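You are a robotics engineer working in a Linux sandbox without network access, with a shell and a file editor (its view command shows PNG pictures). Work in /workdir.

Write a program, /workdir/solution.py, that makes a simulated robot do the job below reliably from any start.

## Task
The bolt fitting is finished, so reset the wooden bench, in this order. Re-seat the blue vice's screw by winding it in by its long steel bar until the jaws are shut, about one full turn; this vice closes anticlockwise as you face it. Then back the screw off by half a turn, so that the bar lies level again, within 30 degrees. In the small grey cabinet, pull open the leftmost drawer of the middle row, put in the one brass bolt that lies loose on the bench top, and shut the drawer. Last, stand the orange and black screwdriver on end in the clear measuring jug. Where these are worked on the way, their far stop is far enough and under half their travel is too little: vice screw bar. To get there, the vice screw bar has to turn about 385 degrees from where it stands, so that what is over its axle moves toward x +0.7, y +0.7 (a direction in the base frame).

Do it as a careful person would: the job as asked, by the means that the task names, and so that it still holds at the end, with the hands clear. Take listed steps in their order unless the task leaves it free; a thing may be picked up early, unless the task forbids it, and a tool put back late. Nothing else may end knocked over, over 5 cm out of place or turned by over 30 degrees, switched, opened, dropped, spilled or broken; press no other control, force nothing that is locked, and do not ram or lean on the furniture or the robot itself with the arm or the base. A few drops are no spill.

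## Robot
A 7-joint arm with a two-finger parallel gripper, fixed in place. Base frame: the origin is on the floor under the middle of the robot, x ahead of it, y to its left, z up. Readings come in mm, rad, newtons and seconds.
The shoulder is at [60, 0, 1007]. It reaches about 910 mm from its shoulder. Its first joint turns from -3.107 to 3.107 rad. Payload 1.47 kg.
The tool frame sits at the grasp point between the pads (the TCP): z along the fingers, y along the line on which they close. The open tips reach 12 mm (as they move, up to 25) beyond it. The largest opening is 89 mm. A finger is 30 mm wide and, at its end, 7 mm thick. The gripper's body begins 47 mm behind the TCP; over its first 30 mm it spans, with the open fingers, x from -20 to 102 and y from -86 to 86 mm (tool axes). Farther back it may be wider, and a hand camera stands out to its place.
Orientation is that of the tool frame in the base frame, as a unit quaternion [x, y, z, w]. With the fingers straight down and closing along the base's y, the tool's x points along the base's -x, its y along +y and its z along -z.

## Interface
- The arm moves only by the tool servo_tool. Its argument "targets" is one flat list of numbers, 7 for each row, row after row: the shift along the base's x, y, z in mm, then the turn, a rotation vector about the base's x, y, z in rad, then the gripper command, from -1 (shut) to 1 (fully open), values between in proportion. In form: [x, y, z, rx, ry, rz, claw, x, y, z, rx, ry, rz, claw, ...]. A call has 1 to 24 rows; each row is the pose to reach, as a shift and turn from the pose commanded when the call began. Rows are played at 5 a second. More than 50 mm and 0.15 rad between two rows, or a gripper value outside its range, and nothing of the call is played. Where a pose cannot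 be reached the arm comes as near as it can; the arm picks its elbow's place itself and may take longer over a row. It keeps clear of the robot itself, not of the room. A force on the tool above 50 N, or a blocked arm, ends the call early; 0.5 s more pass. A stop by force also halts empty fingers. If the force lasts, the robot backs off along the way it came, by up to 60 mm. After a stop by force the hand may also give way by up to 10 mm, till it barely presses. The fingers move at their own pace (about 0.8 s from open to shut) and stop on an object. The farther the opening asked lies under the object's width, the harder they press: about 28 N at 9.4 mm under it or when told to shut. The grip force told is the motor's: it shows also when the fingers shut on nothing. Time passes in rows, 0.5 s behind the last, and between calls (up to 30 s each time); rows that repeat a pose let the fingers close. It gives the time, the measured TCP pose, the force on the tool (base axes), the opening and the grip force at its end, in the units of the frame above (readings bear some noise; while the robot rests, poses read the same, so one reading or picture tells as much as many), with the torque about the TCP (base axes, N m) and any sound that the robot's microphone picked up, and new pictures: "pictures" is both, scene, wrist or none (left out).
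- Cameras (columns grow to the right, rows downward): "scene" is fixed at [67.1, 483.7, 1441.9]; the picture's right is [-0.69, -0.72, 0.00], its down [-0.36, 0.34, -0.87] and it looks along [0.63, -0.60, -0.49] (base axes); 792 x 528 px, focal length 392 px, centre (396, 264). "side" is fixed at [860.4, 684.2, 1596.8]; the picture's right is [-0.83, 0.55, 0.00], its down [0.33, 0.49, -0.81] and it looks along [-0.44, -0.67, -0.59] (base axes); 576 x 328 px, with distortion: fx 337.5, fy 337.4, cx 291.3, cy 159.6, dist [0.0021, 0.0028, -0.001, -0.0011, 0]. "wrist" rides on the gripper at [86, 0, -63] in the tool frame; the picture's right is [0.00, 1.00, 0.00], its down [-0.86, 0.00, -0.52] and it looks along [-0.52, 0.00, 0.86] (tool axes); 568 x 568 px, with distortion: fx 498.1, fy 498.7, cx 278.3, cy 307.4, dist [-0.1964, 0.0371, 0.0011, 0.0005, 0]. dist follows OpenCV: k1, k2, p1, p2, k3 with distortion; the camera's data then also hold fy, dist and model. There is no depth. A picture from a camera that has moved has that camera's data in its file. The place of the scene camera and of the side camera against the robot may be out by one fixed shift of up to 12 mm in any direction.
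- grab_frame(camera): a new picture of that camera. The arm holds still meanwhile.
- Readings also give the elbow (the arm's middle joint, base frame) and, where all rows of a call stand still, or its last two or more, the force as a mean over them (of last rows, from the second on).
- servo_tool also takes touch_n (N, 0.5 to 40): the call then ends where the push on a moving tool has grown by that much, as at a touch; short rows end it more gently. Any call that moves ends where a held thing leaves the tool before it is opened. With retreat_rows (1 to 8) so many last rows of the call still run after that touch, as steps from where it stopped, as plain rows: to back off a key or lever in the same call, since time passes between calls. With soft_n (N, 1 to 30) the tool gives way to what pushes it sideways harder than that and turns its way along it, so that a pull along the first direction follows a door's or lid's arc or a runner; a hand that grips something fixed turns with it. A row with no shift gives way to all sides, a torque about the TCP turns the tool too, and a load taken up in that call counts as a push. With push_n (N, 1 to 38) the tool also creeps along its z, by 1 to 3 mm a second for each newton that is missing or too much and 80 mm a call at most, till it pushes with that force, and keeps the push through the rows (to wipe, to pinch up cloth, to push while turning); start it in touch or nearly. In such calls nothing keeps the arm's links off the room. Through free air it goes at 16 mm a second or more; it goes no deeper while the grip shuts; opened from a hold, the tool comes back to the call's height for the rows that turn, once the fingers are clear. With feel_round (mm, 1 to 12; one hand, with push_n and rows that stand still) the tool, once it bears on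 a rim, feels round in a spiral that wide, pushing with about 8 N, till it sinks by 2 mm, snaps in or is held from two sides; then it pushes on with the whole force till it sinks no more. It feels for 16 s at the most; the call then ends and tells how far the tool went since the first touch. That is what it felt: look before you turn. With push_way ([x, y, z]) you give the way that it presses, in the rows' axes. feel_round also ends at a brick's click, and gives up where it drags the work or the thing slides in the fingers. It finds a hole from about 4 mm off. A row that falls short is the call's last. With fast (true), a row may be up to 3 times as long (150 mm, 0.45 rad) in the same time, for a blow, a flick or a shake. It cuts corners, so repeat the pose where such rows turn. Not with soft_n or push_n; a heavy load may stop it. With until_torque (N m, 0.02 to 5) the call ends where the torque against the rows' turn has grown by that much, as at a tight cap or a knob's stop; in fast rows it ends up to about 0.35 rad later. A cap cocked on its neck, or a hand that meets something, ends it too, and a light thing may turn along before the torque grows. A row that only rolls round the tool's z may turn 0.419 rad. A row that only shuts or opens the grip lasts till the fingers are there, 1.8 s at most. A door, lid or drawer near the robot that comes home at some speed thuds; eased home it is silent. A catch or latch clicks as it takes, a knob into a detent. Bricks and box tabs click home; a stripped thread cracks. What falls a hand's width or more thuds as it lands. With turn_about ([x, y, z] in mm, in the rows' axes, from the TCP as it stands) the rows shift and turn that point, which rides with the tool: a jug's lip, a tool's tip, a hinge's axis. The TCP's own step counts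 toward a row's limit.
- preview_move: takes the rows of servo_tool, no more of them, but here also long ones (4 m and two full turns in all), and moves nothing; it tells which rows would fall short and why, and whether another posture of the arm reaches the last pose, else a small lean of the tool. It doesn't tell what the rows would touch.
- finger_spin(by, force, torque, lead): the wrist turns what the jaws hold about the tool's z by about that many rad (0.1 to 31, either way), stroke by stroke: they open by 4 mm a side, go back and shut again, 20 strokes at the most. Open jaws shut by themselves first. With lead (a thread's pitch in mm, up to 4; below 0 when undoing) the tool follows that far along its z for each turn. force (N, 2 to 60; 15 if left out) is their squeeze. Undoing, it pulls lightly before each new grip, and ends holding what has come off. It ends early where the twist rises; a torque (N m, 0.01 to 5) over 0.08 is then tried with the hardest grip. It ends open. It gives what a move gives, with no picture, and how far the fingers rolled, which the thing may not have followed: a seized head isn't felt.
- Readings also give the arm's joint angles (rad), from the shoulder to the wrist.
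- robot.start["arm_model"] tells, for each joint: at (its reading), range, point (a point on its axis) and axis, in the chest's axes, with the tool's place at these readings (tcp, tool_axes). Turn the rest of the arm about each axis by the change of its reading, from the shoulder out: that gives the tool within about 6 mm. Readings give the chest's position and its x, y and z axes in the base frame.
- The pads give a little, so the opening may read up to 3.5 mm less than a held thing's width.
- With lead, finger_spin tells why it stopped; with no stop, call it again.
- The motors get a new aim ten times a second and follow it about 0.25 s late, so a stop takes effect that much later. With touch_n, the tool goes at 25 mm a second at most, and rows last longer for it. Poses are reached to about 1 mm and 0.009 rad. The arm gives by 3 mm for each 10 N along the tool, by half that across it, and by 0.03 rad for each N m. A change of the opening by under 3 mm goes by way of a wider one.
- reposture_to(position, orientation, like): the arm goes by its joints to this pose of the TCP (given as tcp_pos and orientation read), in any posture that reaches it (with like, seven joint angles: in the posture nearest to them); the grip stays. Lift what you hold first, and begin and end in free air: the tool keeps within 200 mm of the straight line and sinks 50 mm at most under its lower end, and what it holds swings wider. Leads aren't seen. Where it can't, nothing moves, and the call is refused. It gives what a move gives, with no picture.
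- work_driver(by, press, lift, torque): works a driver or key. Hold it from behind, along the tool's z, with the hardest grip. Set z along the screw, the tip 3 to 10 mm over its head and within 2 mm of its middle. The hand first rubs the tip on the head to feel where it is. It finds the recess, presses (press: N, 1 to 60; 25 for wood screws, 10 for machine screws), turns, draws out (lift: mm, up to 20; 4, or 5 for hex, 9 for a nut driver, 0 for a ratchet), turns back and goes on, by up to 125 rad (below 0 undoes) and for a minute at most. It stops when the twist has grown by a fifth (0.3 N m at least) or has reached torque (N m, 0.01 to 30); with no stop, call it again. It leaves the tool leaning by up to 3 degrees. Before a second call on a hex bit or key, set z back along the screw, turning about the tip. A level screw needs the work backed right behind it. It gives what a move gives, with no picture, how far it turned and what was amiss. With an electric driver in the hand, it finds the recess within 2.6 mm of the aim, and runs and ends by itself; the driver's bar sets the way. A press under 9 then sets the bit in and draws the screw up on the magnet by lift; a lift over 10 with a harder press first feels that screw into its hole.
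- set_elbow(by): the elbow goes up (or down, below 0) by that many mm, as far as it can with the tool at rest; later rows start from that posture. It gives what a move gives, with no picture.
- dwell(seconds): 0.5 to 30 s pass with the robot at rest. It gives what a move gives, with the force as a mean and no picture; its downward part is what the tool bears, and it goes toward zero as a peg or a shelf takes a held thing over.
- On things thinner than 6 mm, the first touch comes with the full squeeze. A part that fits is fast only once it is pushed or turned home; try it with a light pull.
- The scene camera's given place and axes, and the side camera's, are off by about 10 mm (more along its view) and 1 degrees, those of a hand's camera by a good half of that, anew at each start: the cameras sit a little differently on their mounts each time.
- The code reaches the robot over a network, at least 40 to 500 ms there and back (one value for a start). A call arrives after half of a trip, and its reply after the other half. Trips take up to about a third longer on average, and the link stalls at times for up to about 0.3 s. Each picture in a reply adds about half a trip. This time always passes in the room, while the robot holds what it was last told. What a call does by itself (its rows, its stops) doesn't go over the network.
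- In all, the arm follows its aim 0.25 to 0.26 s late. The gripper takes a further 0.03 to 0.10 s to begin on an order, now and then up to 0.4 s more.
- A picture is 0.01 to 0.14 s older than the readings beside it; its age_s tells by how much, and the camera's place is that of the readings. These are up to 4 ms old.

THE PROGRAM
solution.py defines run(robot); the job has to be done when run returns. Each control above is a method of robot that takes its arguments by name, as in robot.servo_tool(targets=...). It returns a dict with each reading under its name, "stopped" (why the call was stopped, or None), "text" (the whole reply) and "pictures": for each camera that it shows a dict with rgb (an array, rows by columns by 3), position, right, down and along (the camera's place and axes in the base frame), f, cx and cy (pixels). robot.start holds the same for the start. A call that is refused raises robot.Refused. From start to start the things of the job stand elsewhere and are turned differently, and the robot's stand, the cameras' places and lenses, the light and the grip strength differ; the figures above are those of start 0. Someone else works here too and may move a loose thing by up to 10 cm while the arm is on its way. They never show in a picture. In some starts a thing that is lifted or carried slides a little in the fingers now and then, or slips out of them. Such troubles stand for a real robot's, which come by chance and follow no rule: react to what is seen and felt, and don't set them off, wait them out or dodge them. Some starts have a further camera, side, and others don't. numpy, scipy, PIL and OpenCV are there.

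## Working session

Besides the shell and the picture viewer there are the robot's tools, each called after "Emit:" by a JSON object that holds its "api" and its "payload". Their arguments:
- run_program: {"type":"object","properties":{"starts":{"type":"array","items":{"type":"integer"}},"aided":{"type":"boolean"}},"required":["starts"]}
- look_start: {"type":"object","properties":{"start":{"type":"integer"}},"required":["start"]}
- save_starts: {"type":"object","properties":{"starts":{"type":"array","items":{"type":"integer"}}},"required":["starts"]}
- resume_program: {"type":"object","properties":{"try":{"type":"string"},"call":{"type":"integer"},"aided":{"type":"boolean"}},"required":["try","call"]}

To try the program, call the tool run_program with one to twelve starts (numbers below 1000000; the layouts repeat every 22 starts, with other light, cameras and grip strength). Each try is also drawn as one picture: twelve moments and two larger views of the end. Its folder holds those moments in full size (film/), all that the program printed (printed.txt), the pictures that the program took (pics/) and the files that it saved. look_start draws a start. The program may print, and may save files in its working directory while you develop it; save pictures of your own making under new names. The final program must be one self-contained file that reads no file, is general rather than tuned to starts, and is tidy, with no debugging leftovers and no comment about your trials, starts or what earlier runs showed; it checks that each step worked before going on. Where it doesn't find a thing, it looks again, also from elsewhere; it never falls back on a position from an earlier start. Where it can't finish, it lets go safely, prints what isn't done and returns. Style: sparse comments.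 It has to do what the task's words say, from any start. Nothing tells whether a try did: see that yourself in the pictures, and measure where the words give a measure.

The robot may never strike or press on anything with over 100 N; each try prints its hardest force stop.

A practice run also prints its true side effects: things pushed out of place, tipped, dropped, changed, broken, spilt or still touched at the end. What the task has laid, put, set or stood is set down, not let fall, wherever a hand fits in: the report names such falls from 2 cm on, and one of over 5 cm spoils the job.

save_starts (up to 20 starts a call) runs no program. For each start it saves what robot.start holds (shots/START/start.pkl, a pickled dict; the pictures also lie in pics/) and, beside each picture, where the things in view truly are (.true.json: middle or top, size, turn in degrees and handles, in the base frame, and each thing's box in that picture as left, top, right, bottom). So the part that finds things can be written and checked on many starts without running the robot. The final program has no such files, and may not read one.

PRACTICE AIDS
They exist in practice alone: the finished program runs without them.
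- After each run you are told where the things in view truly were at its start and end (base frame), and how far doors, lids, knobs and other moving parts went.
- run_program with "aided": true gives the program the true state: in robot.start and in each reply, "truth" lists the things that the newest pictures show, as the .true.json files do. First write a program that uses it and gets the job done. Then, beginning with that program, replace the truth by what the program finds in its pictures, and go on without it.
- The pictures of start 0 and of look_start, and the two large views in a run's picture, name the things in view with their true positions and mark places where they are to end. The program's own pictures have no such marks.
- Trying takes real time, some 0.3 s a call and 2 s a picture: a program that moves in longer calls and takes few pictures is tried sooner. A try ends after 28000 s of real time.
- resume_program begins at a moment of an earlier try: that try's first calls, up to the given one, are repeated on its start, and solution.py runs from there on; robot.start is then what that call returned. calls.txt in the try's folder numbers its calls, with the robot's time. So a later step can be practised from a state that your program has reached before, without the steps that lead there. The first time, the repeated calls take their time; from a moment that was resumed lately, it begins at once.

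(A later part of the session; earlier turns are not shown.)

```bash
cd /workdir && cat src/c_camera.py src/d_things.py
```

```text
# ---------------------------------------------------------------- pictures

class Mount:
    """What the pictures tell about the hand camera itself: its true seat, and how it renders the bench's wood."""

    def __init__(self):
        self.shift, self.twist = np.zeros(3), np.eye(3)
        self.wood = np.log([160.0, 130.0, 103.0])


class View:
    """An undistorted picture from the hand camera, with the hand and what it holds masked out."""
    SIZE, FOCAL = 640, 480.0
    MIDDLE = (SIZE - 1) / 2

    def __init__(self, picture, mount, pos, rot, parts):
        self.mount, self.given_eye = mount, np.array(picture["position"], float)
        self.given_axes = np.column_stack([picture[k] for k in ("right", "down", "along")])
        lens = [[picture["f"], 0, picture["cx"]], [0, picture.get("fy", picture["f"]), picture["cy"]], [0, 0, 1]]
        ideal = [[self.FOCAL, 0, self.MIDDLE], [0, self.FOCAL, self.MIDDLE], [0, 0, 1]]
        maps = cv2.initUndistortRectifyMap(np.array(lens, float), np.array(picture.get("dist", np.zeros(5)), float), None,
                                           np.array(ideal), (self.SIZE, self.SIZE), cv2.CV_32FC1)
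        rgb = np.ascontiguousarray(picture["rgb"], np.uint8)
        self.rgb = cv2.remap(rgb, *maps, cv2.INTER_CUBIC, borderMode=cv2.BORDER_REPLICATE)
        self.valid = cv2.erode(cv2.remap(np.ones(rgb.shape[:2], np.uint8), *maps, cv2.INTER_NEAREST), np.ones((5, 5)))
        for part in parts:
            centres = pos + part[:, :3] @ rot.T
            radii = self.FOCAL * (part[:, 3] + 7) / np.maximum(self.depth(centres), 45)
            outline = self.project(centres)[:, None] + radii[:, None, None] * CIRCLE[:, :2]
            cv2.fillConvexPoly(self.valid, cv2.convexHull(np.int32(outline).reshape(-1, 2)), 0)
        self.made = {}

    def without(self, solids):
        other = copy(self)
        other.valid, other.made = self.valid.copy(), {}
        for solid in solids:
            if (self.depth(solid) > 20).all():
                cv2.fillConvexPoly(other.valid, cv2.convexHull(np.int32(self.project(solid))), 0)
        return other

    @property
    def eye(self):
        return self.given_eye + self.given_axes @ self.mount.shift

    @property
    def axes(self):
        return self.given_axes @ self.mount.twist

    def depth(self, points):
        return (points - self.eye) @ self.axes[:, 2]

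    def project(self, points):
        d = (points - self.eye) @ self.axes
        return np.clip(self.MIDDLE + self.FOCAL * d[..., :2] / np.maximum(d[..., 2:], 1.0), -2e4, 2e4)

    def sights(self, pixels):
        flat = (np.asarray(pixels, float) - self.MIDDLE) / self.FOCAL
        return unit(np.concatenate([flat, np.ones_like(flat[..., :1])], -1))

    def on_level(self, pixels, z):
        rays = self.sights(pixels) @ self.axes.T
        return self.eye + rays * (z - self.eye[2]) / np.minimum(rays[..., 2:], -1e-3)

    def feature(self, make):
        if make not in self.made:
            self.made[make] = np.float32(make(self))
        return self.made[make]

    def forget(self):
        self.made = {make: made for make, made in self.made.items() if make is keypoints}

    def sample(self, image, points):
        """The image at these points of the room; NaN where the picture doesn't show them."""
        pixels = np.float32(self.project(points)).reshape(-1, 2)
        rows = np.resize(pixels, (len(pixels) // 1000 + 1, 1000, 2))
        values, seen = (cv2.remap(i, rows, None, cv2.INTER_LINEAR) for i in (image, self.valid))
        values = np.float32(values).reshape(seen.size, *image.shape[2:])
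        values[seen.ravel() == 0] = np.nan
        return values[:len(pixels)].reshape(points.shape[:-1] + image.shape[2:])


def keypoints(view):
    image = cv2.cvtColor(view.rgb, cv2.COLOR_RGB2GRAY)
    found, marks = cv2.SIFT_create(900, contrastThreshold=0.012).detectAndCompute(image, view.valid)
    if not found:
        return np.zeros((0, 130))
    return np.hstack([[k.pt for k in found], np.sqrt(marks / marks.sum(axis=1, keepdims=True))])


class Matches:
    """Points that two of the views share."""

    def __init__(self, views):
        sides = [], []
        for a, b in combinations(views, 2):
            ka, kb = a.feature(keypoints), b.feature(keypoints)
            if min(len(ka), len(kb)) < 2 or np.linalg.norm(a.eye - b.eye) < 60:
                continue
            pairs = [(m.queryIdx, m.trainIdx) for m, n in cv2.BFMatcher().knnMatch(ka[:, 2:], kb[:, 2:], 2)
                     if m.distance < 0.8 * n.distance]
            for side, view, keys, index in zip(sides, (a, b), (ka, kb), zip(*pairs)):
                side += [(*view.given_eye, *view.given_axes.ravel(), *view.sights(p), *view.rgb[int(p[1]), int(p[0])])
                         for p in keys[list(index), :2]]
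        if len(sides[0]) < 20:
            raise Trouble("the pictures have too little in common to measure with")
        self.sides, self.mount = np.array(sides), views[0].mount
        self.seat = np.r_[self.mount.shift, 500 * Rotation.from_matrix(self.mount.twist).as_rotvec()]

    def rays(self, seat):
        axes = self.sides[..., 3:12].reshape(2, -1, 3, 3)
        sights = self.sides[..., 12:15] @ Rotation.from_rotvec(seat[3:6] / 500).as_matrix().T
        return self.sides[..., :3] + axes @ seat[:3], np.einsum("snij,snj->sni", axes, sights)

    def meet(self, seat):
        """Where the pairs of rays meet, and by how many pixels they miss each other."""
        eye, ray = self.rays(seat)
        normal, span = np.cross(*ray), eye[1] - eye[0]
        size = np.linalg.norm(normal, axis=-1) + 1e-9
        far = (np.cross(span, ray[::-1]) * normal).sum(-1) / size ** 2
        miss = View.FOCAL * (span * normal).sum(-1) / size / np.hypot(*far)
        return (eye + ray * far[..., None]).mean(axis=0), np.where((far > 150).all(axis=0), miss, 99.0)

    def bench_points(self, gate, spread):
        """The warm-coloured points near the robot, at the level where most of them lie."""
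        points, miss = self.meet(self.seat)
        colour = np.log(self.sides[0, :, 15:] + 4)
        warm = (np.abs(miss) < gate) & (colour[:, 0] - colour[:, 2] > 0.15) & (points[:, 2] > 600)
        warm &= np.hypot(points[:, 0], points[:, 1]) < 1100
        if warm.sum() < 8:
            raise Trouble("the bench top isn't seen")
        z = points[warm, 2]
        level = z[np.argmax(np.exp(-((z[:, None] - z[::3]) / spread) ** 2).sum(axis=1))]
        return points[warm][np.abs(z - level) < 2 * spread]

    def calibrate(self):
        """Finds the camera's true seat and the bench's height."""
        def fit(errors, x, scales):
            for scale in scales:
                weights = 1 / np.sqrt(1 + (errors(x) / scale) ** 2) / np.sqrt(1 + (errors(x) / (3 * scale)) ** 2)
                x = least_squares(lambda x: np.r_[errors(x) * weights / scale, 0.2 * x[:6]], x).x
            return x

        def apart_on_bench(x):
            eye, ray = self.rays(x)
            far = (x[6] - eye[..., 2]) / np.minimum(ray[..., 2], -0.05)
            spots = eye + ray * far[..., None]
            return (View.FOCAL * (spots[0] - spots[1])[:, :2] / np.hypot(*far)[:, None]).ravel()

        self.seat = fit(lambda x: self.meet(x)[1], self.seat, (6, 3, 2, 1, 0.6, 0.5))
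        x = np.r_[self.seat, np.median(self.bench_points(2, 3)[:, 2])]
        x = fit(lambda x: np.r_[self.meet(x)[1], apart_on_bench(x)], x, (0.6, 0.6, 0.6))
        self.mount.shift, self.mount.twist = x[:3], Rotation.from_rotvec(x[3:6] / 500).as_matrix()
        return float(x[6])


def tone(view):
    """Redness, yellowness and lightness, as logarithms and against the bench's wood."""
    logs = np.log(cv2.GaussianBlur(np.float32(view.rgb), (0, 0), 0.7) + 6) - np.float32(view.mount.wood)
    r, g, b = np.moveaxis(logs, -1, 0)
    return np.dstack([r - g, g - b, (r + g + b) / 3])


def corners(low, high):
    return np.array(list(product(*zip(low, high))), float)


def cover(view, image, solids):
    """The image's sum over what these convex solids cover; each is its corners and its paint, from 0 to 1."""
    if not all(paint for _, paint in solids):
        solids = sorted(solids, key=lambda solid: -np.linalg.norm(solid[0].mean(axis=0) - view.eye))
    points = np.concatenate([points for points, _ in solids])
    if view.depth(points).min() < 40:
        return 0.0
    pixels = view.project(points)
    (x0, y0), (x1, y1) = np.clip([pixels.min(axis=0) - 2, pixels.max(axis=0) + 3], 0, View.SIZE).astype(int)
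    if x0 == x1 or y0 == y1:
        return 0.0
    canvas, pixels = np.zeros((y1 - y0, x1 - x0), np.uint8), np.int32((pixels - [x0, y0]) * 16)
    for points, paint in solids:
        cv2.fillConvexPoly(canvas, cv2.convexHull(pixels[:len(points)]), 255 * paint, cv2.LINE_AA, 4)
        pixels = pixels[len(points):]
    return float(np.vdot(np.float32(canvas), image[y0:y1, x0:x1])) / 255


def climb(score, start, steps, precision=0.03):
    """The parameters near start that score best, and that score."""
    start, steps = np.array(start, float), np.array(steps, float)
    simplex = np.vstack([np.zeros(len(start)), np.eye(len(start))])
    best = minimize(lambda x: -score(start + x * steps), simplex[0], method="Nelder-Mead",
                    options=dict(initial_simplex=simplex, xatol=precision, fatol=np.inf, maxfev=120 * len(start)))
    return start + best.x * steps, -best.fun


def seen_mean(views, make, points, least=1, otherwise=0.0):
    """A feature's mean over the views that show each point."""
    values = np.array([view.sample(view.feature(make), points) for view in views])
    count = np.isfinite(values).sum(axis=0)
    return np.where(count >= least, np.nansum(values, axis=0) / np.maximum(count, 1), otherwise)


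def grid(xs, ys, zs):
    return np.stack(np.meshgrid(xs, ys, zs, indexing="ij"), -1).astype(float)


# ---------------------------------------------------------------- finding things

def ramp(x, view):
    return np.clip(x, -1, 1) * view.valid


def shades(view):
    """Coolness and lightness."""
    red, yellow, light = np.moveaxis(tone(view), -1, 0)
    return -red - yellow, light


def blue(view):
    return ramp((shades(view)[0] - 0.75) / 0.15, view)


def slate(view):
    cool, light = shades(view)
    return ramp(np.minimum(np.minimum(cool - 0.3, 0.62 - cool) / 0.05, (light + 0.8) / 0.1), view)


def grey(view):
    cool = shades(view)[0]
    return ramp(np.minimum(cool - 0.06, 0.75 - cool) / 0.1, view)


def brass(view):
    red, yellow, _ = np.moveaxis(tone(view), -1, 0)
    return ramp((yellow - 0.8 * np.maximum(red, 0) - 0.14) / 0.12, view)


def orange(view):
    red, yellow, light = np.moveaxis(tone(view), -1, 0)
    return ramp(np.minimum(np.minimum(red - 0.13, yellow + 0.02) / 0.08, (light + 0.9) / 0.15), view)


def black(view):
    cool, light = shades(view)
    return ramp(np.minimum((-0.35 - light) / 0.2, (cool - 0.1) / 0.08), view)


def steel(view):
    """Thin things that are darker and greyer than what is round them."""
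    cool, light = shades(view)
    mark = cool - 0.5 * light
    return ramp((mark - cv2.GaussianBlur(mark, (0, 0), 8) - 0.03) / 0.08, view)


def on_wood(view):
    cool, light = shades(view)
    cool = cv2.blur(cool, (3, 3))
    return view.valid * cv2.erode(np.uint8((cool < 0.25) & (cool > -0.13) & (light > -0.75)), np.ones((5, 5)))


def haze(view):
    """Wood seen through clear plastic is a little greyer than the wood round it."""
    cool, wood = np.minimum(shades(view)[0], 0.13), view.feature(on_wood)
    around = cv2.GaussianBlur(cool * wood, (0, 0), 14) / (cv2.GaussianBlur(wood, (0, 0), 14) + 1e-3)
    return np.clip((cool - 0.7 * around - 0.012) / 0.025, -1, 1) * wood


def visible(view):
    return view.valid


def rod(x0, r0, x1, r1, z):
    return np.vstack([CIRCLE[::2, ::-1] * r + (x, 0, z) for x, r in ((x0, r0), (x1, r1))])


class Shape:
    """A thing's look: for each colour feature, convex solids in the thing's own frame with their paint."""

    def __init__(self, *layers):
        self.layers = layers
        self.middle = np.vstack([points for _, solids in layers for points, _ in solids]).mean(axis=0)

    def score(self, views, place, make=None):
        return sum(cover(view, view.feature(make or own), [(place.at(points), paint) for points, paint in solids])
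                   for view in views for own, solids in self.layers)

    def placed(self, x, y, yaw, top):
        return Place(np.array([x, y, top]) - Place([0, 0, 0], yaw).at(self.middle * [1, 1, 0]), yaw)

    def fit(self, views, place, step, precision=0.03):
        """The best place near this one, and how well the colours agree there, from -1 to 1."""
        x, score = climb(lambda x: self.score(views, self.placed(*x, place.origin[2])),
                         [*place.at(self.middle)[:2], place.yaw], [step, step, step / 100], precision)
        place = self.placed(*x, place.origin[2])
        return place, score / max(self.score(views, place, visible), 100.0)

    def find(self, views, top, yaws, possible):
        """Looks round the largest patches of the shape's colour that lie at possible spots."""
        patches = []
        for view in views:
            mask = np.uint8(cv2.blur(view.feature(self.layers[0][0]), (25, 25)) > -0.4) & (view.valid > 0)
            mask &= cv2.dilate(np.uint8(cv2.blur(view.feature(self.layers[0][0]), (5, 5)) > 0.5), np.ones((15, 15)))
            _, _, stats, centres = cv2.connectedComponentsWithStats(mask)
            for area, spot in zip(stats[1:, 4], view.on_level(centres[1:], top + self.middle[2])):
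                if area > 600 and view.depth(spot) < 1200 and possible(spot):
                    patches.append((area * view.depth(spot) ** 2, spot))
        spots = [spot for _, spot in sorted(patches, key=lambda p: -p[0])[:5]]
        if not spots:
            return None
        trials = [max((self.placed(*spot[:2], yaw, top) for spot in spots), key=lambda place: self.score(views, place))
                  for yaw in yaws]
        fits = [self.fit(views, place, 30, 0.15) for place in trials]
        best = max(fits, key=lambda fit: self.score(views, fit[0]))[0]
        place, share = self.fit(views, best, 6, 0.05)
        return place if share > 0.5 and possible(place.at(self.middle)) else None


VICE = Shape((blue, [(corners((x0, -y, z0), (x1, y, z1)), paint) for x0, x1, y, z0, z1, paint in (
    (4, 47, 35, 32, 90, 1), (32, 90, 70, 100, 125, 1), (59, 182, 82, 3, 13, 1), (67, 176, 38, 6, 70, 1),
    (66, 101, 43, 6, 120, 1), (50, 72, 75, 125, 127, 0))]))
SCREW_HEIGHT, BAR_X, SCREW_PITCH, BENCH_EDGE = 46.0, -16.0, 6.0, 58.0

CABINET_SIZE = (0, -197.5, 3), (156, 197.5, 301)
CABINET = Shape((slate, [(corners(*CABINET_SIZE), 1)]))
DRAWER_Y, DRAWER_FLOOR, DRAWER_TOP, TAB_HEIGHT, TAB_WIDTH = 145.5, 109.0, 192.0, 154.0, 56.0

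BOLT = Shape((brass, [(rod(-24.5, 3.3, 24.5, 3.3, 4), 1)]))
DRIVER_AXIS, DRIVER_TIP = 15.0, 101.0
BUTT, GRIP, COLLAR, SHAFT = (rod(*part, DRIVER_AXIS) for part in (
    (-102, 11, -88, 16), (-86, 16.5, -27, 13), (-25, 13, -1, 12), (8, 3, DRIVER_TIP, 3)))
DRIVER = Shape((orange, [(BUTT, 1), (GRIP, 0), (COLLAR, 1)]), (black, [(BUTT, 0), (GRIP, 1), (COLLAR, 0)]),
               (steel, [(GRIP, 0), (COLLAR, 0), (SHAFT, 1)]))
DRIVER_SPINE = np.array([(x, 0, DRIVER_AXIS, r) for x, r in (
    (-88, 16), (-70, 17), (-50, 16), (-30, 14), (-12, 13), (12, 4), (34, 4), (56, 4), (78, 4), (97, 4))], float)

JUG_FOOT, JUG_RIM, JUG_HEIGHT, JUG_FLOOR = 48.5, 60.0, 145.0, 5.0


def jug_body(grown=0.0):
    return np.vstack([CIRCLE * (JUG_FOOT + grown), CIRCLE * (JUG_RIM + grown) + UP * JUG_HEIGHT])


JUG_SPOUT, JUG_HANDLE = [(-60, 0, 138)], [(72, 0, 132)] + [(92, 0, z) for z in range(35, 130, 15)]
JUG_BODY = Shape((haze, [(jug_body(), 1)]))
JUG = Shape((haze, [(jug_body(), 1), (corners((58, -11, 126), (92, 11, 142)), 1),
                    (corners((88, -11, 28), (102, 11, 130)), 1),
                    (np.array([(-72, 0, 145), (-45, -38, 145), (-45, 38, 145), (-58, 0, 112)]), 1)]))


def bar_angle(views, vice):
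    """Degrees by which the bar's left end stands above level, and how clearly the views show it."""
    angles, radii = np.radians(np.arange(-90, 90, 1.5)), np.r_[-76:-21:3, 22:77:3]
    along = np.cos(angles)[:, None] * vice.y + np.sin(angles)[:, None] * UP
    best = np.zeros(len(angles))
    for depth, side in product((BAR_X, BAR_X + 3, BAR_X + 6), (-2, 0, 2)):
        line = vice.at(depth, side, SCREW_HEIGHT) + radii[:, None] * along[:, None]
        contrasts = []
        for view in views:
            across = unit(np.cross(along[:, None], line - view.eye))
            t = [view.sample(view.feature(tone), line + across * d) * [3, 3, 1] for d in (-7, -2.5, 2.5, 7)]
            edges = np.minimum(np.linalg.norm(t[0] - t[1], axis=-1), np.linalg.norm(t[2] - t[3], axis=-1))
            greys = np.minimum(*(view.sample(view.feature(grey), line + across * d) for d in (-2, 2)))
            contrasts.append(np.nan_to_num(np.minimum(edges, 0.3) * np.maximum(greys, 0)).mean(axis=1))
        best = np.maximum(best, np.mean(contrasts, axis=0))
    peak = np.argmax(cv2.blur(np.tile(best, 3)[None], (3, 1))[0, len(best):2 * len(best)])
    others = np.abs(wrap(angles - angles[peak], np.pi)) > 0.25
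    return np.degrees(angles[peak]), best[peak] / max(best[others].max(), 0.02)


class Area:
    """A patch of the bench top, as a grid in the bench's frame."""
    STEP = 2.0

    def __init__(self, bench, low, high):
        self.bench = bench
        self.points = bench.at(grid(*(np.arange(a, b, self.STEP) for a, b in zip(low, high)), [0])[:, :, 0])

    def layer(self, views, make, z, *unseen):
        return np.float32(seen_mean(views, make, self.points + UP * z, *unseen))

    def probe(self, layer, cells, yaws, xs, ys):
        """The layer's mean over a pattern of points, for the pattern laid at each cell with each yaw."""
        pattern = grid(xs, ys, [0]).reshape(-1, 3) / self.STEP
        steps = np.rint([Place([0, 0, 0], yaw).at(pattern)[:, :2] for yaw in yaws]).astype(int)
        margin = np.abs(steps).max()
        padded = np.pad(layer, margin)
        strides = [padded.shape[1], 1]
        return padded.ravel()[((cells + margin) @ strides)[:, None, None] + steps @ strides].mean(-1)

    def best(self, scores, cells, yaws):
        n, k = np.unravel_index(np.argmax(scores), scores.shape)
        return Place(self.points[tuple(cells[n])], self.bench.yaw + yaws[k]), scores[n, k]


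def find_bolt(views, area):
    layer = (area.layer(views, brass, 4, 2 if len(views) > 2 else 1, -0.5) + 1) / 2
    cells, yaws = np.argwhere(layer > 0.3), np.radians(np.arange(0, 180, 7.5))
    if not len(cells):
        return None
    scores = area.probe(layer, cells, yaws, np.linspace(-21, 21, 8), [0]) \
        - area.probe(layer, cells, yaws, np.linspace(-20, 20, 3), [-14, -10, 10, 14]) * 2 \
        - area.probe(layer, cells, yaws, [-40, -34, 34, 40], [0])
    place, score = area.best(scores, cells, yaws)
    find_bolt.debug = round(score, 2)
    if score < 0.45:
        return None
    place, share = BOLT.fit(views, place, 2, 0.1)
    find_bolt.debug = round(score, 2), round(share, 2)
    return place if share > 0 else None


def find_driver(views, area):
    oranges, blacks, steels = (np.maximum(area.layer(views, make, DRIVER_AXIS), 0) for make in (orange, black, steel))
    cells, yaws = np.argwhere(oranges[::2, ::2] > 0.3) * 2, np.radians(np.arange(0, 360, 6))
    if not len(cells):
        return None
    collar, butt, grip, shaft, beside = (area.probe(layer, cells, yaws, xs, ys) for layer, xs, ys in (
        (oranges, (-7, 0, 7), (-7, 7)), (oranges, (-86, -80), (-8, 8)), (blacks, (-65, -45, -25), (-8, 8)),
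        (steels, range(22, 110, 12), [0]), (oranges, (-80, -40, 0), (-30, 30))))
    place, score = area.best(np.cbrt(collar * butt * grip) * (1 + 0.5 * shaft) - beside, cells, yaws)
    if score < 0.3:
        return None
    starts = Place(place.at(13, 0, 0), place.yaw), Place(place.at(-90, 0, 0), place.yaw + np.pi)
    place, share = max((DRIVER.fit(views, start, 4, 0.05) for start in starts), key=lambda f: DRIVER.score(views, f[0]))
    find_driver.debug = round(score, 2), round(share, 2)
    return place if share > 0.35 else None


def find_jug(views, area):
    """The jug's foot, turned toward its handle."""
    ticks = np.arange(-80, 81, area.STEP)
    r, scores, fits = np.hypot(ticks[:, None], ticks), 0, []
    for z in (10, 70, 130):
        radius = np.interp(z, (0, JUG_HEIGHT), (JUG_FOOT, JUG_RIM))
        disc, band = r < radius, (r > radius) & (r < radius + 20)
        scores += cv2.filter2D(area.layer(views, haze, z), -1, disc / disc.sum() - 0.7 * band / band.sum(),
                               borderType=cv2.BORDER_CONSTANT)
    for _ in range(4):
        foot = area.points[np.unravel_index(np.argmax(scores), scores.shape)]
        scores[np.linalg.norm(area.points - foot, axis=-1) < 50] = -9
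        place = turned_jug(views, JUG_BODY.fit(views, Place(foot, 0), 10, 0.15)[0].origin)
        fits.append((outline_contrast(views, place), place))
        if fits[-1][0] > 1.2:
            break
    find_jug.debug = [round(f[0], 2) for f in fits]
    contrast, place = max(fits, key=lambda fit: fit[0])
    return place if contrast > 0.85 else None


def turned_jug(views, foot):
    place = max((Place(foot, yaw) for yaw in np.radians(np.arange(0, 360, 15))), key=lambda p: JUG.score(views, p))
    return JUG.fit(views, place, 4, 0.1)[0]


def handle_ways(views, jug):
    """Every way in which the jug's handle may point, for all that the views show."""
    places = [Place(jug.origin, jug.yaw + d) for d in np.radians(np.arange(0, 360, 20))]
    scores = np.array([JUG.score(views, place) for place in places])
    return [place for place, score in zip(places, scores) if score >= (scores.max() + np.median(scores)) / 2]


def outline_contrast(views, jug):
    """How much hazier it is just inside the jug's outline than just outside it, from -2 to 2."""
    def sums(make):
        return np.diff([sum(cover(v, v.feature(make), [(jug.at(jug_body(grown)), 1)]) for v in views)
                        for grown in (-9, -1, 1, 9)])[::2]

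    inside, outside = sums(haze) / np.maximum(sums(on_wood), 0.5 * sums(visible) + 1500)
    return inside - outside


def butt_over(views, jug):
    """Where the screwdriver's orange end shows over the jug's rim, or None."""
    ticks = np.arange(-100, 101, 5)
    points = jug.at(grid(ticks, ticks, np.arange(JUG_HEIGHT, JUG_HEIGHT + 70, 5))).reshape(-1, 3)
    votes = seen_mean(views, orange, points[:, None] + np.vstack([np.eye(3), -np.eye(3)]) * 9, 2, -1).mean(axis=1)
    return points[votes > votes.max() - 0.1].mean(axis=0) if votes.max() > 0.5 else None


def gloom(view):
    cool, light = shades(view)
    cool = cv2.blur(cool, (5, 5))
    dark = np.minimum((-0.4 - light) / 0.15, np.minimum(0.65 - cool, cool - 0.12) / 0.08)
    return ramp(cv2.morphologyEx(dark, cv2.MORPH_OPEN, np.ones((9, 9))), view)


def gloom_spread(view):
    return cv2.blur(view.feature(gloom), (51, 51))


def find_lamp(views, bench, low, high):
    """Points on the shade of a dark lamp over the bench, if there is one."""
    def shade(x, heights=(-40, 25, 65)):
        axes = axes_from(UP + np.r_[np.clip(x[3:], -0.6, 0.6), 0], bench.x)
        return x[:3] + np.vstack([CIRCLE * np.interp(h, (-40, 25, 65), (67, 33, 27)) + UP * h for h in heights]) @ axes.T

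    def score(x, make=gloom):
        return sum(cover(view, view.feature(make), [(shade(x), 1)]) for view in views)

    points = bench.at(grid(*(np.arange(a, b, 16.0) for a, b in zip(low, high)))).reshape(-1, 3)
    votes = np.array([view.sample(view.feature(gloom_spread), points) for view in views])
    votes = np.nansum(np.minimum(votes, 3 * votes), axis=0)
    x = np.r_[points[np.argmax(votes)], 0, 0]
    for step in (20, 8):
        x, best = climb(score, x, [step] * 3 + [step / 150] * 2, 0.1)
    return shade(x, np.linspace(-40, 80, 9)) if votes.max() > 1.2 and best > 0.3 * score(x, visible) else None
```

```bash
cd /workdir && cat src/e_scene.py; cat tools/dev.py tools/drop.py tools/final.py tools/build.sh; ls runs | tail -5
```

```text
# ---------------------------------------------------------------- looking

class Scene:
    """What is known of the bench and its things, and the looking that keeps it up to date."""
    FINDERS = {"bolt": find_bolt, "screwdriver": find_driver, "jug": find_jug}

    def __init__(self, arm):
        self.arm, self.room, self.mount = arm, arm.room, Mount()
        self.axis = arm.kin.shoulder * [1, 1, 0]
        self.screens, self.loose, self.jug_views = {}, {}, []
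        self.vice = self.cabinet = self.bench = self.overview = self.low = self.high = None

    def snap(self):
        arm = self.arm
        picture = arm.robot.grab_frame(camera="wrist")["pictures"]["wrist"]
        parts = fingers(max(arm.width, 0.0)) + ([arm.load] if len(arm.load) else [])
        return [View(picture, self.mount, arm.pos, arm.rot, parts)]

    def look_from(self, stances):
        """A view from the best stance that the arm can take, if any; each is eye, target, roll and cost."""
        options = [Option([camera_pose(eye, target, roll)], cost, self.arm.hand) for eye, target, roll, cost in stances]
        try:
            self.arm.reach(options, "a place to look from", margin=20)
        except Blocked:
            return []
        return self.snap()

    def look_at(self, target, yaw, pitch, distance):
        opaque = [self.room.things[name] for name in ("cabinet", "drawer", "lamp") if name in self.room.things]
        stances = []
        for aside, steeper, farther in product((0, 20, -20, 45, -45), (0, -12, 10, -28), (1, 1.3)):
            down = np.radians(min(pitch + steeper, 88))
            eye = target + distance * farther * (UP * np.sin(down) - heading(yaw + np.radians(aside)) * np.cos(down))
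            sight = np.linspace(eye, target + unit(eye - target) * 70, 10)
            cost = abs(aside) / 30 + abs(steeper) / 15 + 2 * (farther - 1)
            cost += 3 * any(thing.distance(sight).min() < 10 for thing in opaque)
            stances += [(eye, target, roll, cost + abs(roll) / 60) for roll in (0, 40, -40)]
        return self.look_from(stances)

    def sweep(self, azimuths, outward=150):
        views, height = [], UP * (self.arm.kin.shoulder[2] + 460)
        for way in map(heading, np.radians(azimuths)):
            eyes = [(self.axis + way * r + height, abs(r - 450) / 100) for r in (450, 490, 400)]
            views += self.look_from([(eye, eye + way * outward - UP * 300, 0, cost) for eye, cost in eyes])
        return views

    def take_wood(self, views, points):
        colours = np.concatenate([view.sample(np.float32(view.rgb), points).reshape(-1, 3) for view in views])
        self.mount.wood = np.log(np.nanmedian(colours, axis=0) + 6)
        for view in views:
            view.forget()

    def survey(self):
        arm, shoulder = self.arm, self.arm.kin.shoulder
        unknown = dict(near=Beyond(shoulder, 300, min(shoulder[2] + 170, arm.pos[2] - 50)),
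                       far=Beyond(shoulder, 620, shoulder[2] + 340))
        side, views = 1 if arm.pos[1] > 0 else -1, []
        for azimuths, outward in ((range(87, -88, -29), 130), (range(-105, 106, 30), 200), (range(96, -97, -32), 60)):
            self.room.bench, self.room.things = None, dict(unknown)
            views += self.sweep(side * np.array(azimuths), outward)
            with suppress(Trouble):
                self.first_sight(views)
                views += self.ring()
                self.measure(views)
                break
        else:
            raise Trouble("the bench with the vice and the cabinet can't be made out")
        for name in unknown:
            del self.room.things[name]
        self.note("jug", self.screened(views), self.low, self.high)
        views += self.look_at(self.cabinet.at(-230, 30, 0), self.bench.yaw, 82, 480)
        views += self.look_at(self.cabinet.at(0, DRAWER_Y, 100), self.cabinet.yaw, 30, 380)
        views += self.look_at(self.vice.at(40, 0, 60), self.vice.yaw, 55, 350)
        self.measure(views)
        self.overview, self.jug_views = self.screened(views), []
        for name in self.FINDERS:
            self.note(name, self.overview, self.low, self.high)

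    def first_sight(self, views):
        """The vice by its colour; then the cabinet, which stands behind the bench's edge with wood before it."""
        def on_bench(spot):
            before = spot * [1, 1, 0] + UP * top + grid(range(-330, -130, 20), range(-150, 151, 30), [0]) @ vice.axes.T
            return vice.local(spot)[0] > BENCH_EDGE + 80 and seen_mean(views, on_wood, before).mean() > 0.2

        points = Matches(views).bench_points(15, 15)
        self.take_wood(views, points[:, None] + CIRCLE * 25)
        top, middle = np.median(points[:, 2]), np.median(points, axis=0)
        vice = VICE.find(views, top, bearing(middle - self.axis) + np.radians(range(-100, 101, 25)),
                         lambda spot: np.linalg.norm(spot - self.arm.kin.shoulder) < 1000)
        cabinet = vice and CABINET.find(views, top, vice.yaw + np.radians([-25, 0, 25]), on_bench)
        if cabinet is None:
            raise Trouble("the vice or the cabinet isn't seen")
        self.vice, self.cabinet = vice, cabinet

    def ring(self):
        """Views of the middle of the work from round about, with the camera rolled, so as to calibrate it."""
        middle = (self.vice.at(VICE.middle) + self.cabinet.at(0, DRAWER_Y, 170)) / 2
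        facing, height, views = bearing(middle - self.axis), self.arm.kin.shoulder[2] + 460, []
        for aside, roll, rise in ((45, 60, 10), (0, 0, 60), (0, -80, -30), (-45, -60, 10)):
            views += self.look_from([(self.axis + heading(facing + np.radians(aside * k)) * 400 + UP * (height + rise),
                                      middle, roll * m, 2 - k - m) for k in (1, 0.7, 0.4) for m in (1, 0.7)])
        return views

    def measure(self, views):
        """Calibrates the camera on these views, then places the fixed things and what the arm must keep off."""
        top = Matches(views).calibrate()
        self.take_wood(views, Place([*self.cabinet.origin[:2], top], self.cabinet.yaw).at(
            grid(np.arange(-350, -10, 10), np.arange(-80, 420, 10), [0])))
        for step in (15, 3):
            (self.vice, self.cabinet), shares = zip(*(shape.fit(views, Place([*place.origin[:2], top], place.yaw), step)
                                                      for shape, place in ((VICE, self.vice), (CABINET, self.cabinet))))
        note("shares", *np.round(shares, 2).astype(str), top)
        if min(shares) < 0.5:
            raise Trouble("the vice or the cabinet doesn't show where it seemed to be")
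        self.furnish()
        shade = find_lamp(views, self.bench, (140, self.low[1], 250), (*self.high, 500))
        if shade is not None:
            self.room.things["lamp"] = Cloud(np.vstack([shade + self.bench.x * d for d in range(0, 300, 15)]), 6)
        for view in views:
            view.forget()

    def furnish(self):
        vice, cabinet, things = self.vice, self.cabinet, self.room.things
        self.bench = bench = Place(vice.at(BENCH_EDGE, 0, 0), vice.yaw)
        self.screens = {"cabinet": cabinet.at(corners(*CABINET_SIZE))}
        self.screens.update({k: vice.at(points) for k, (points, _) in enumerate(VICE.layers[0][1])})
        extent = bench.local(np.vstack(list(self.screens.values())))
        back, right, left = extent[:, 0].max() + 50, extent[:, 1].min() - 60, extent[:, 1].max() + 40
        self.low, self.high = np.array([0.0, right]), np.array([back, left])
        self.room.bench = Box(bench, (0, -3000, -900), (3000, 3000, 0))
        things.update(cabinet=Box(cabinet, (-2, -198, 0), CABINET_SIZE[1]),
                      tabs=Box(cabinet, (-16, -198, 35), CABINET_SIZE[1]),
                      vice=Box(vice, (30, -84, 0), (184, 84, 128)), slide=Box(vice, (4, -37, 30), (40, 37, 100)),
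                      bar=Box(vice, (-22, -90, SCREW_HEIGHT - 90), (-3, 90, SCREW_HEIGHT + 90)),
                      hub=Box(vice, (-33, -15, SCREW_HEIGHT - 15), (4, 15, SCREW_HEIGHT + 15)),
                      wall=Box(bench, (back, -3000, -900), (3000, 3000, 2000)),
                      right=Box(bench, (-20, -3000, -900), (3000, right, 340)),
                      left=Box(bench, (-3000, left + 200, -900), (3000, 3000, 120)))

    def screened(self, views):
        return [view.without(self.screens.values()) for view in views]

    def note(self, name, views, low, high):
        """Looks for a loose thing in these views, within this part of the bench, and remembers where it is."""
        low, high = np.maximum(low, self.low), np.minimum(high, self.high)
        place = self.FINDERS[name](views, Area(self.bench, low, high)) if views and (high > low + 20).all() else None
        if place is not None and name == "jug":
            self.remember_jug(place, views)
        elif place is not None:
            self.remember(name, place)
        for view in views + self.jug_views:
            view.forget()
        return place

    def remember(self, name, place):
        self.loose[name] = place
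        if name == "screwdriver":
            self.room.things[name] = Cloud(place.at(DRIVER_SPINE[:, :3]), 15)

    def remember_jug(self, place, views):
        """The clear jug shows faintly, so all views of it count together for as long as it stays where it is."""
        stayed = "jug" in self.loose and np.linalg.norm(place.origin - self.loose["jug"].origin) < 8
        self.jug_views = (self.jug_views[-16:] if stayed else []) + views
        self.loose["jug"] = place = turned_jug(self.jug_views, place.origin) if stayed else place
        ways = handle_ways(self.jug_views, place)
        note("jug", place.origin, np.degrees(place.yaw), len(ways), len(self.jug_views))
        self.room.things.update(jug=Cone(place.origin, JUG_FOOT + 1, JUG_RIM + 1, JUG_HEIGHT),
                                spout=Cloud(np.vstack([way.at(JUG_SPOUT) for way in ways]), 13),
                                handle=Cloud(np.vstack([way.at(JUG_HANDLE) for way in ways]), 13))

    def recheck(self, name, views, reach=130):
        if name not in self.loose:
            return None
        middle, reach = self.bench.local(self.loose[name].origin)[:2], reach + (110 if name == "screwdriver" else 50)
        return self.note(name, self.screened(views), middle - reach, middle + reach)

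    def locate(self, name):
        """Where a loose thing is now: looks where it was last seen, then over the whole bench."""
        for wide in (False, True, True):
            if wide or name not in self.loose:
                self.search(name)
            if name not in self.loose:
                continue
            found = None
            for aside, pitch, distance in ((0, 72, 380), (35, 58, 450)):
                target = self.loose[name].origin + UP * (60 if name == "jug" else 0)
                views = self.look_at(target, bearing(target - self.axis) + np.radians(aside), pitch, distance)
                found = self.recheck(name, views) or found
                if found and (name != "jug" or len(self.jug_views) > 1):
                    break
            if found:
                return self.loose[name], views
            del self.loose[name]
        raise Missing("the %s can't be found" % name)

    def search(self, name):
        views, lean = [], self.arm.random.uniform(-0.5, 0.5)
        spots = [self.bench.at(*(self.low + (self.high - self.low) * share), 0)
                 for share in ((0.45, 0.5), (0.5, 0.75), (0.2, 0.7), (0.2, 0.45), (0.25, 0.2), (0.5, 0.3))]
        for k, spot in enumerate(spots):
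            views += self.screened(self.look_at(spot, bearing(spot - self.axis) + lean, (60, 75)[k % 2], 520))
            if k >= 2 and self.note(name, views, self.low, self.high):
                return


import pickle, time
_LOG, _T0, _JOB = [], time.time(), []
np.set_printoptions(precision=1, suppress=True, linewidth=200)
def note(*a):
    j = _JOB[0]
    f = lambda x: '%.1f' % x if isinstance(x, (float, np.floating)) else str(x)[:60]
    with open('notes.txt', 'a') as o: o.write('%d/%d ' % (j.arm.reply['clock'], time.time() - _T0) + ' '.join(map(f, a)) + '\n')
_init = Job.__init__
def _i(self, robot):
    _init(self, robot); _JOB.append(self)
Job.__init__ = _i
_vinit = View.__init__
def _v(self, picture, mount, pos, rot, parts):
    p = dict(picture); p['rgb'] = cv2.imencode('.jpg', np.ascontiguousarray(picture['rgb']), [1, 97, cv2.IMWRITE_JPEG_SAMPLING_FACTOR, cv2.IMWRITE_JPEG_SAMPLING_FACTOR_444])[1]
    _LOG.append((p, pos, rot, parts)); note('pic', len(_LOG) - 1); _vinit(self, picture, mount, pos, rot, parts)
View.__init__ = _v
_reach = Arm.reach
def _r(self, options, what, *a, **k):
    try: o = _reach(self, options, what, *a, **k)
    except Trouble as e:
        note('reach', what, e); raise
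    note('reach', what, 'cost', float(o.cost), float(o.total), 'gap', float(o.gap), o.q); return o
Arm.reach = _r
_note = Scene.note
def _n(self, name, *a):
    p = _note(self, name, *a)
    note('find', name, None if p is None else p.origin, None if p is None else np.degrees(p.yaw), getattr(self.FINDERS[name], 'debug', '')); return p
Scene.note = _n
_run = run
def run(robot):
    try: _run(robot)
    finally:
        s = _JOB[0].scene; P = lambda p: None if p is None else (p.origin, p.yaw)
        pickle.dump(dict(log=_LOG, mount=s.mount.__dict__, vice=P(s.vice), cabinet=P(s.cabinet), loose={k: P(v) for k, v in s.loose.items()}), open('rec.pkl', 'wb'))
        note('end', P(s.vice), P(s.cabinet))
class _Spy:
    def __init__(self, robot): self.r = robot; self.log = []
    def __getattr__(self, k): return getattr(self.r, k)
    def reposture_to(self, **k):
        q0 = _JOB[0].arm.q; F = lambda q: ' '.join('%.2f' % v for v in q)
        try: out = self.r.reposture_to(**k)
        except self.r.Refused as e:
            with open('hops.txt', 'a') as o: o.write('REF %s | %s | %s\n' % (F(q0), F(k['like']), e))
            raise
        d = np.abs(np.array(out['joint angles']) - k['like']).max()
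        with open('hops.txt', 'a') as o: o.write('%s %s | %s | %s | %.2f %.1fs\n' % ('OFF' if d > 0.15 else 'ok ', F(q0), F(k['like']), F(out['joint angles']), d, out['clock'] - _JOB[0].arm.reply['clock']))
        return out
_run2 = run
def run(robot): _run2(_Spy(robot))

_rng = np.random.default_rng()
_DROPS = {'bolt': 3, 'screwdriver': 2}
_travel = Arm.travel
def _t(self, option):
    name = self.carrier.name if self.held and self.carrier else None
    if _DROPS.get(name, 0) > 0 and not hasattr(option, 'place'):
        route = self.route(option.q)
        if route is not None:
            _DROPS[name] -= 1
            qs = np.vstack([np.linspace(a, b, 12)[1:] for a, b in zip(route, route[1:])])
            k = int(len(qs) * (_rng.uniform(0.55, 0.9) if name == 'bolt' else _rng.uniform(0.2, 0.98)))
            for q in list(qs[2:k:3]) + [qs[k]]:
                if np.abs(q - self.q).max() > 0.3 or q is not None and (q == qs[k]).all(): self.hop(q)
            note('DROP', name, _JOB[0].scene.cabinet.local(self.tip))
            w = self.width; self.grip(w + 8); self.grip(0); self.load = ()
            raise Slipped('test')
    return _travel(self, option)
Arm.travel = _t
def _work(self):
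    arm, scene = self.arm, self.scene
    scene.survey()
    drawer, driver = DrawerWork(arm, scene), DriverWork(arm, scene)
    bolt = BoltWork(arm, scene, drawer, driver); self.done = 2
    for step in (drawer.open, bolt.stow, drawer.shut, driver.stand):
        try: step()
        except Trouble: raise
        except Exception:
            import traceback; traceback.print_exc(); raise
        self.done += 1
Job.work = _work
_n0 = Scene.note
def _n1(self, name, *a):
    p = _n0(self, name, *a)
    if p is not None and name != 'jug': note('at', name, self.cabinet.local(p.origin)[:2], float(np.degrees(wrap(p.yaw - self.cabinet.yaw))))
    return p
Scene.note = _n1
import glob, re, ast
src = ''.join(open(f).read() for f in sorted(glob.glob('/workdir/src/*.py')))
keep = [l for l in src.splitlines(True) if not re.match(r'\s*(note\(|\w+\.debug = )', l)]
out = ''.join(keep); ast.parse(out)
open('/workdir/solution.py', 'w').write(out)
cd /workdir; cat src/*.py tools/dev.py > solution.py; python -m py_compile solution.py
039_start247
039_start249
039_start257
039_start262
040_start225
```

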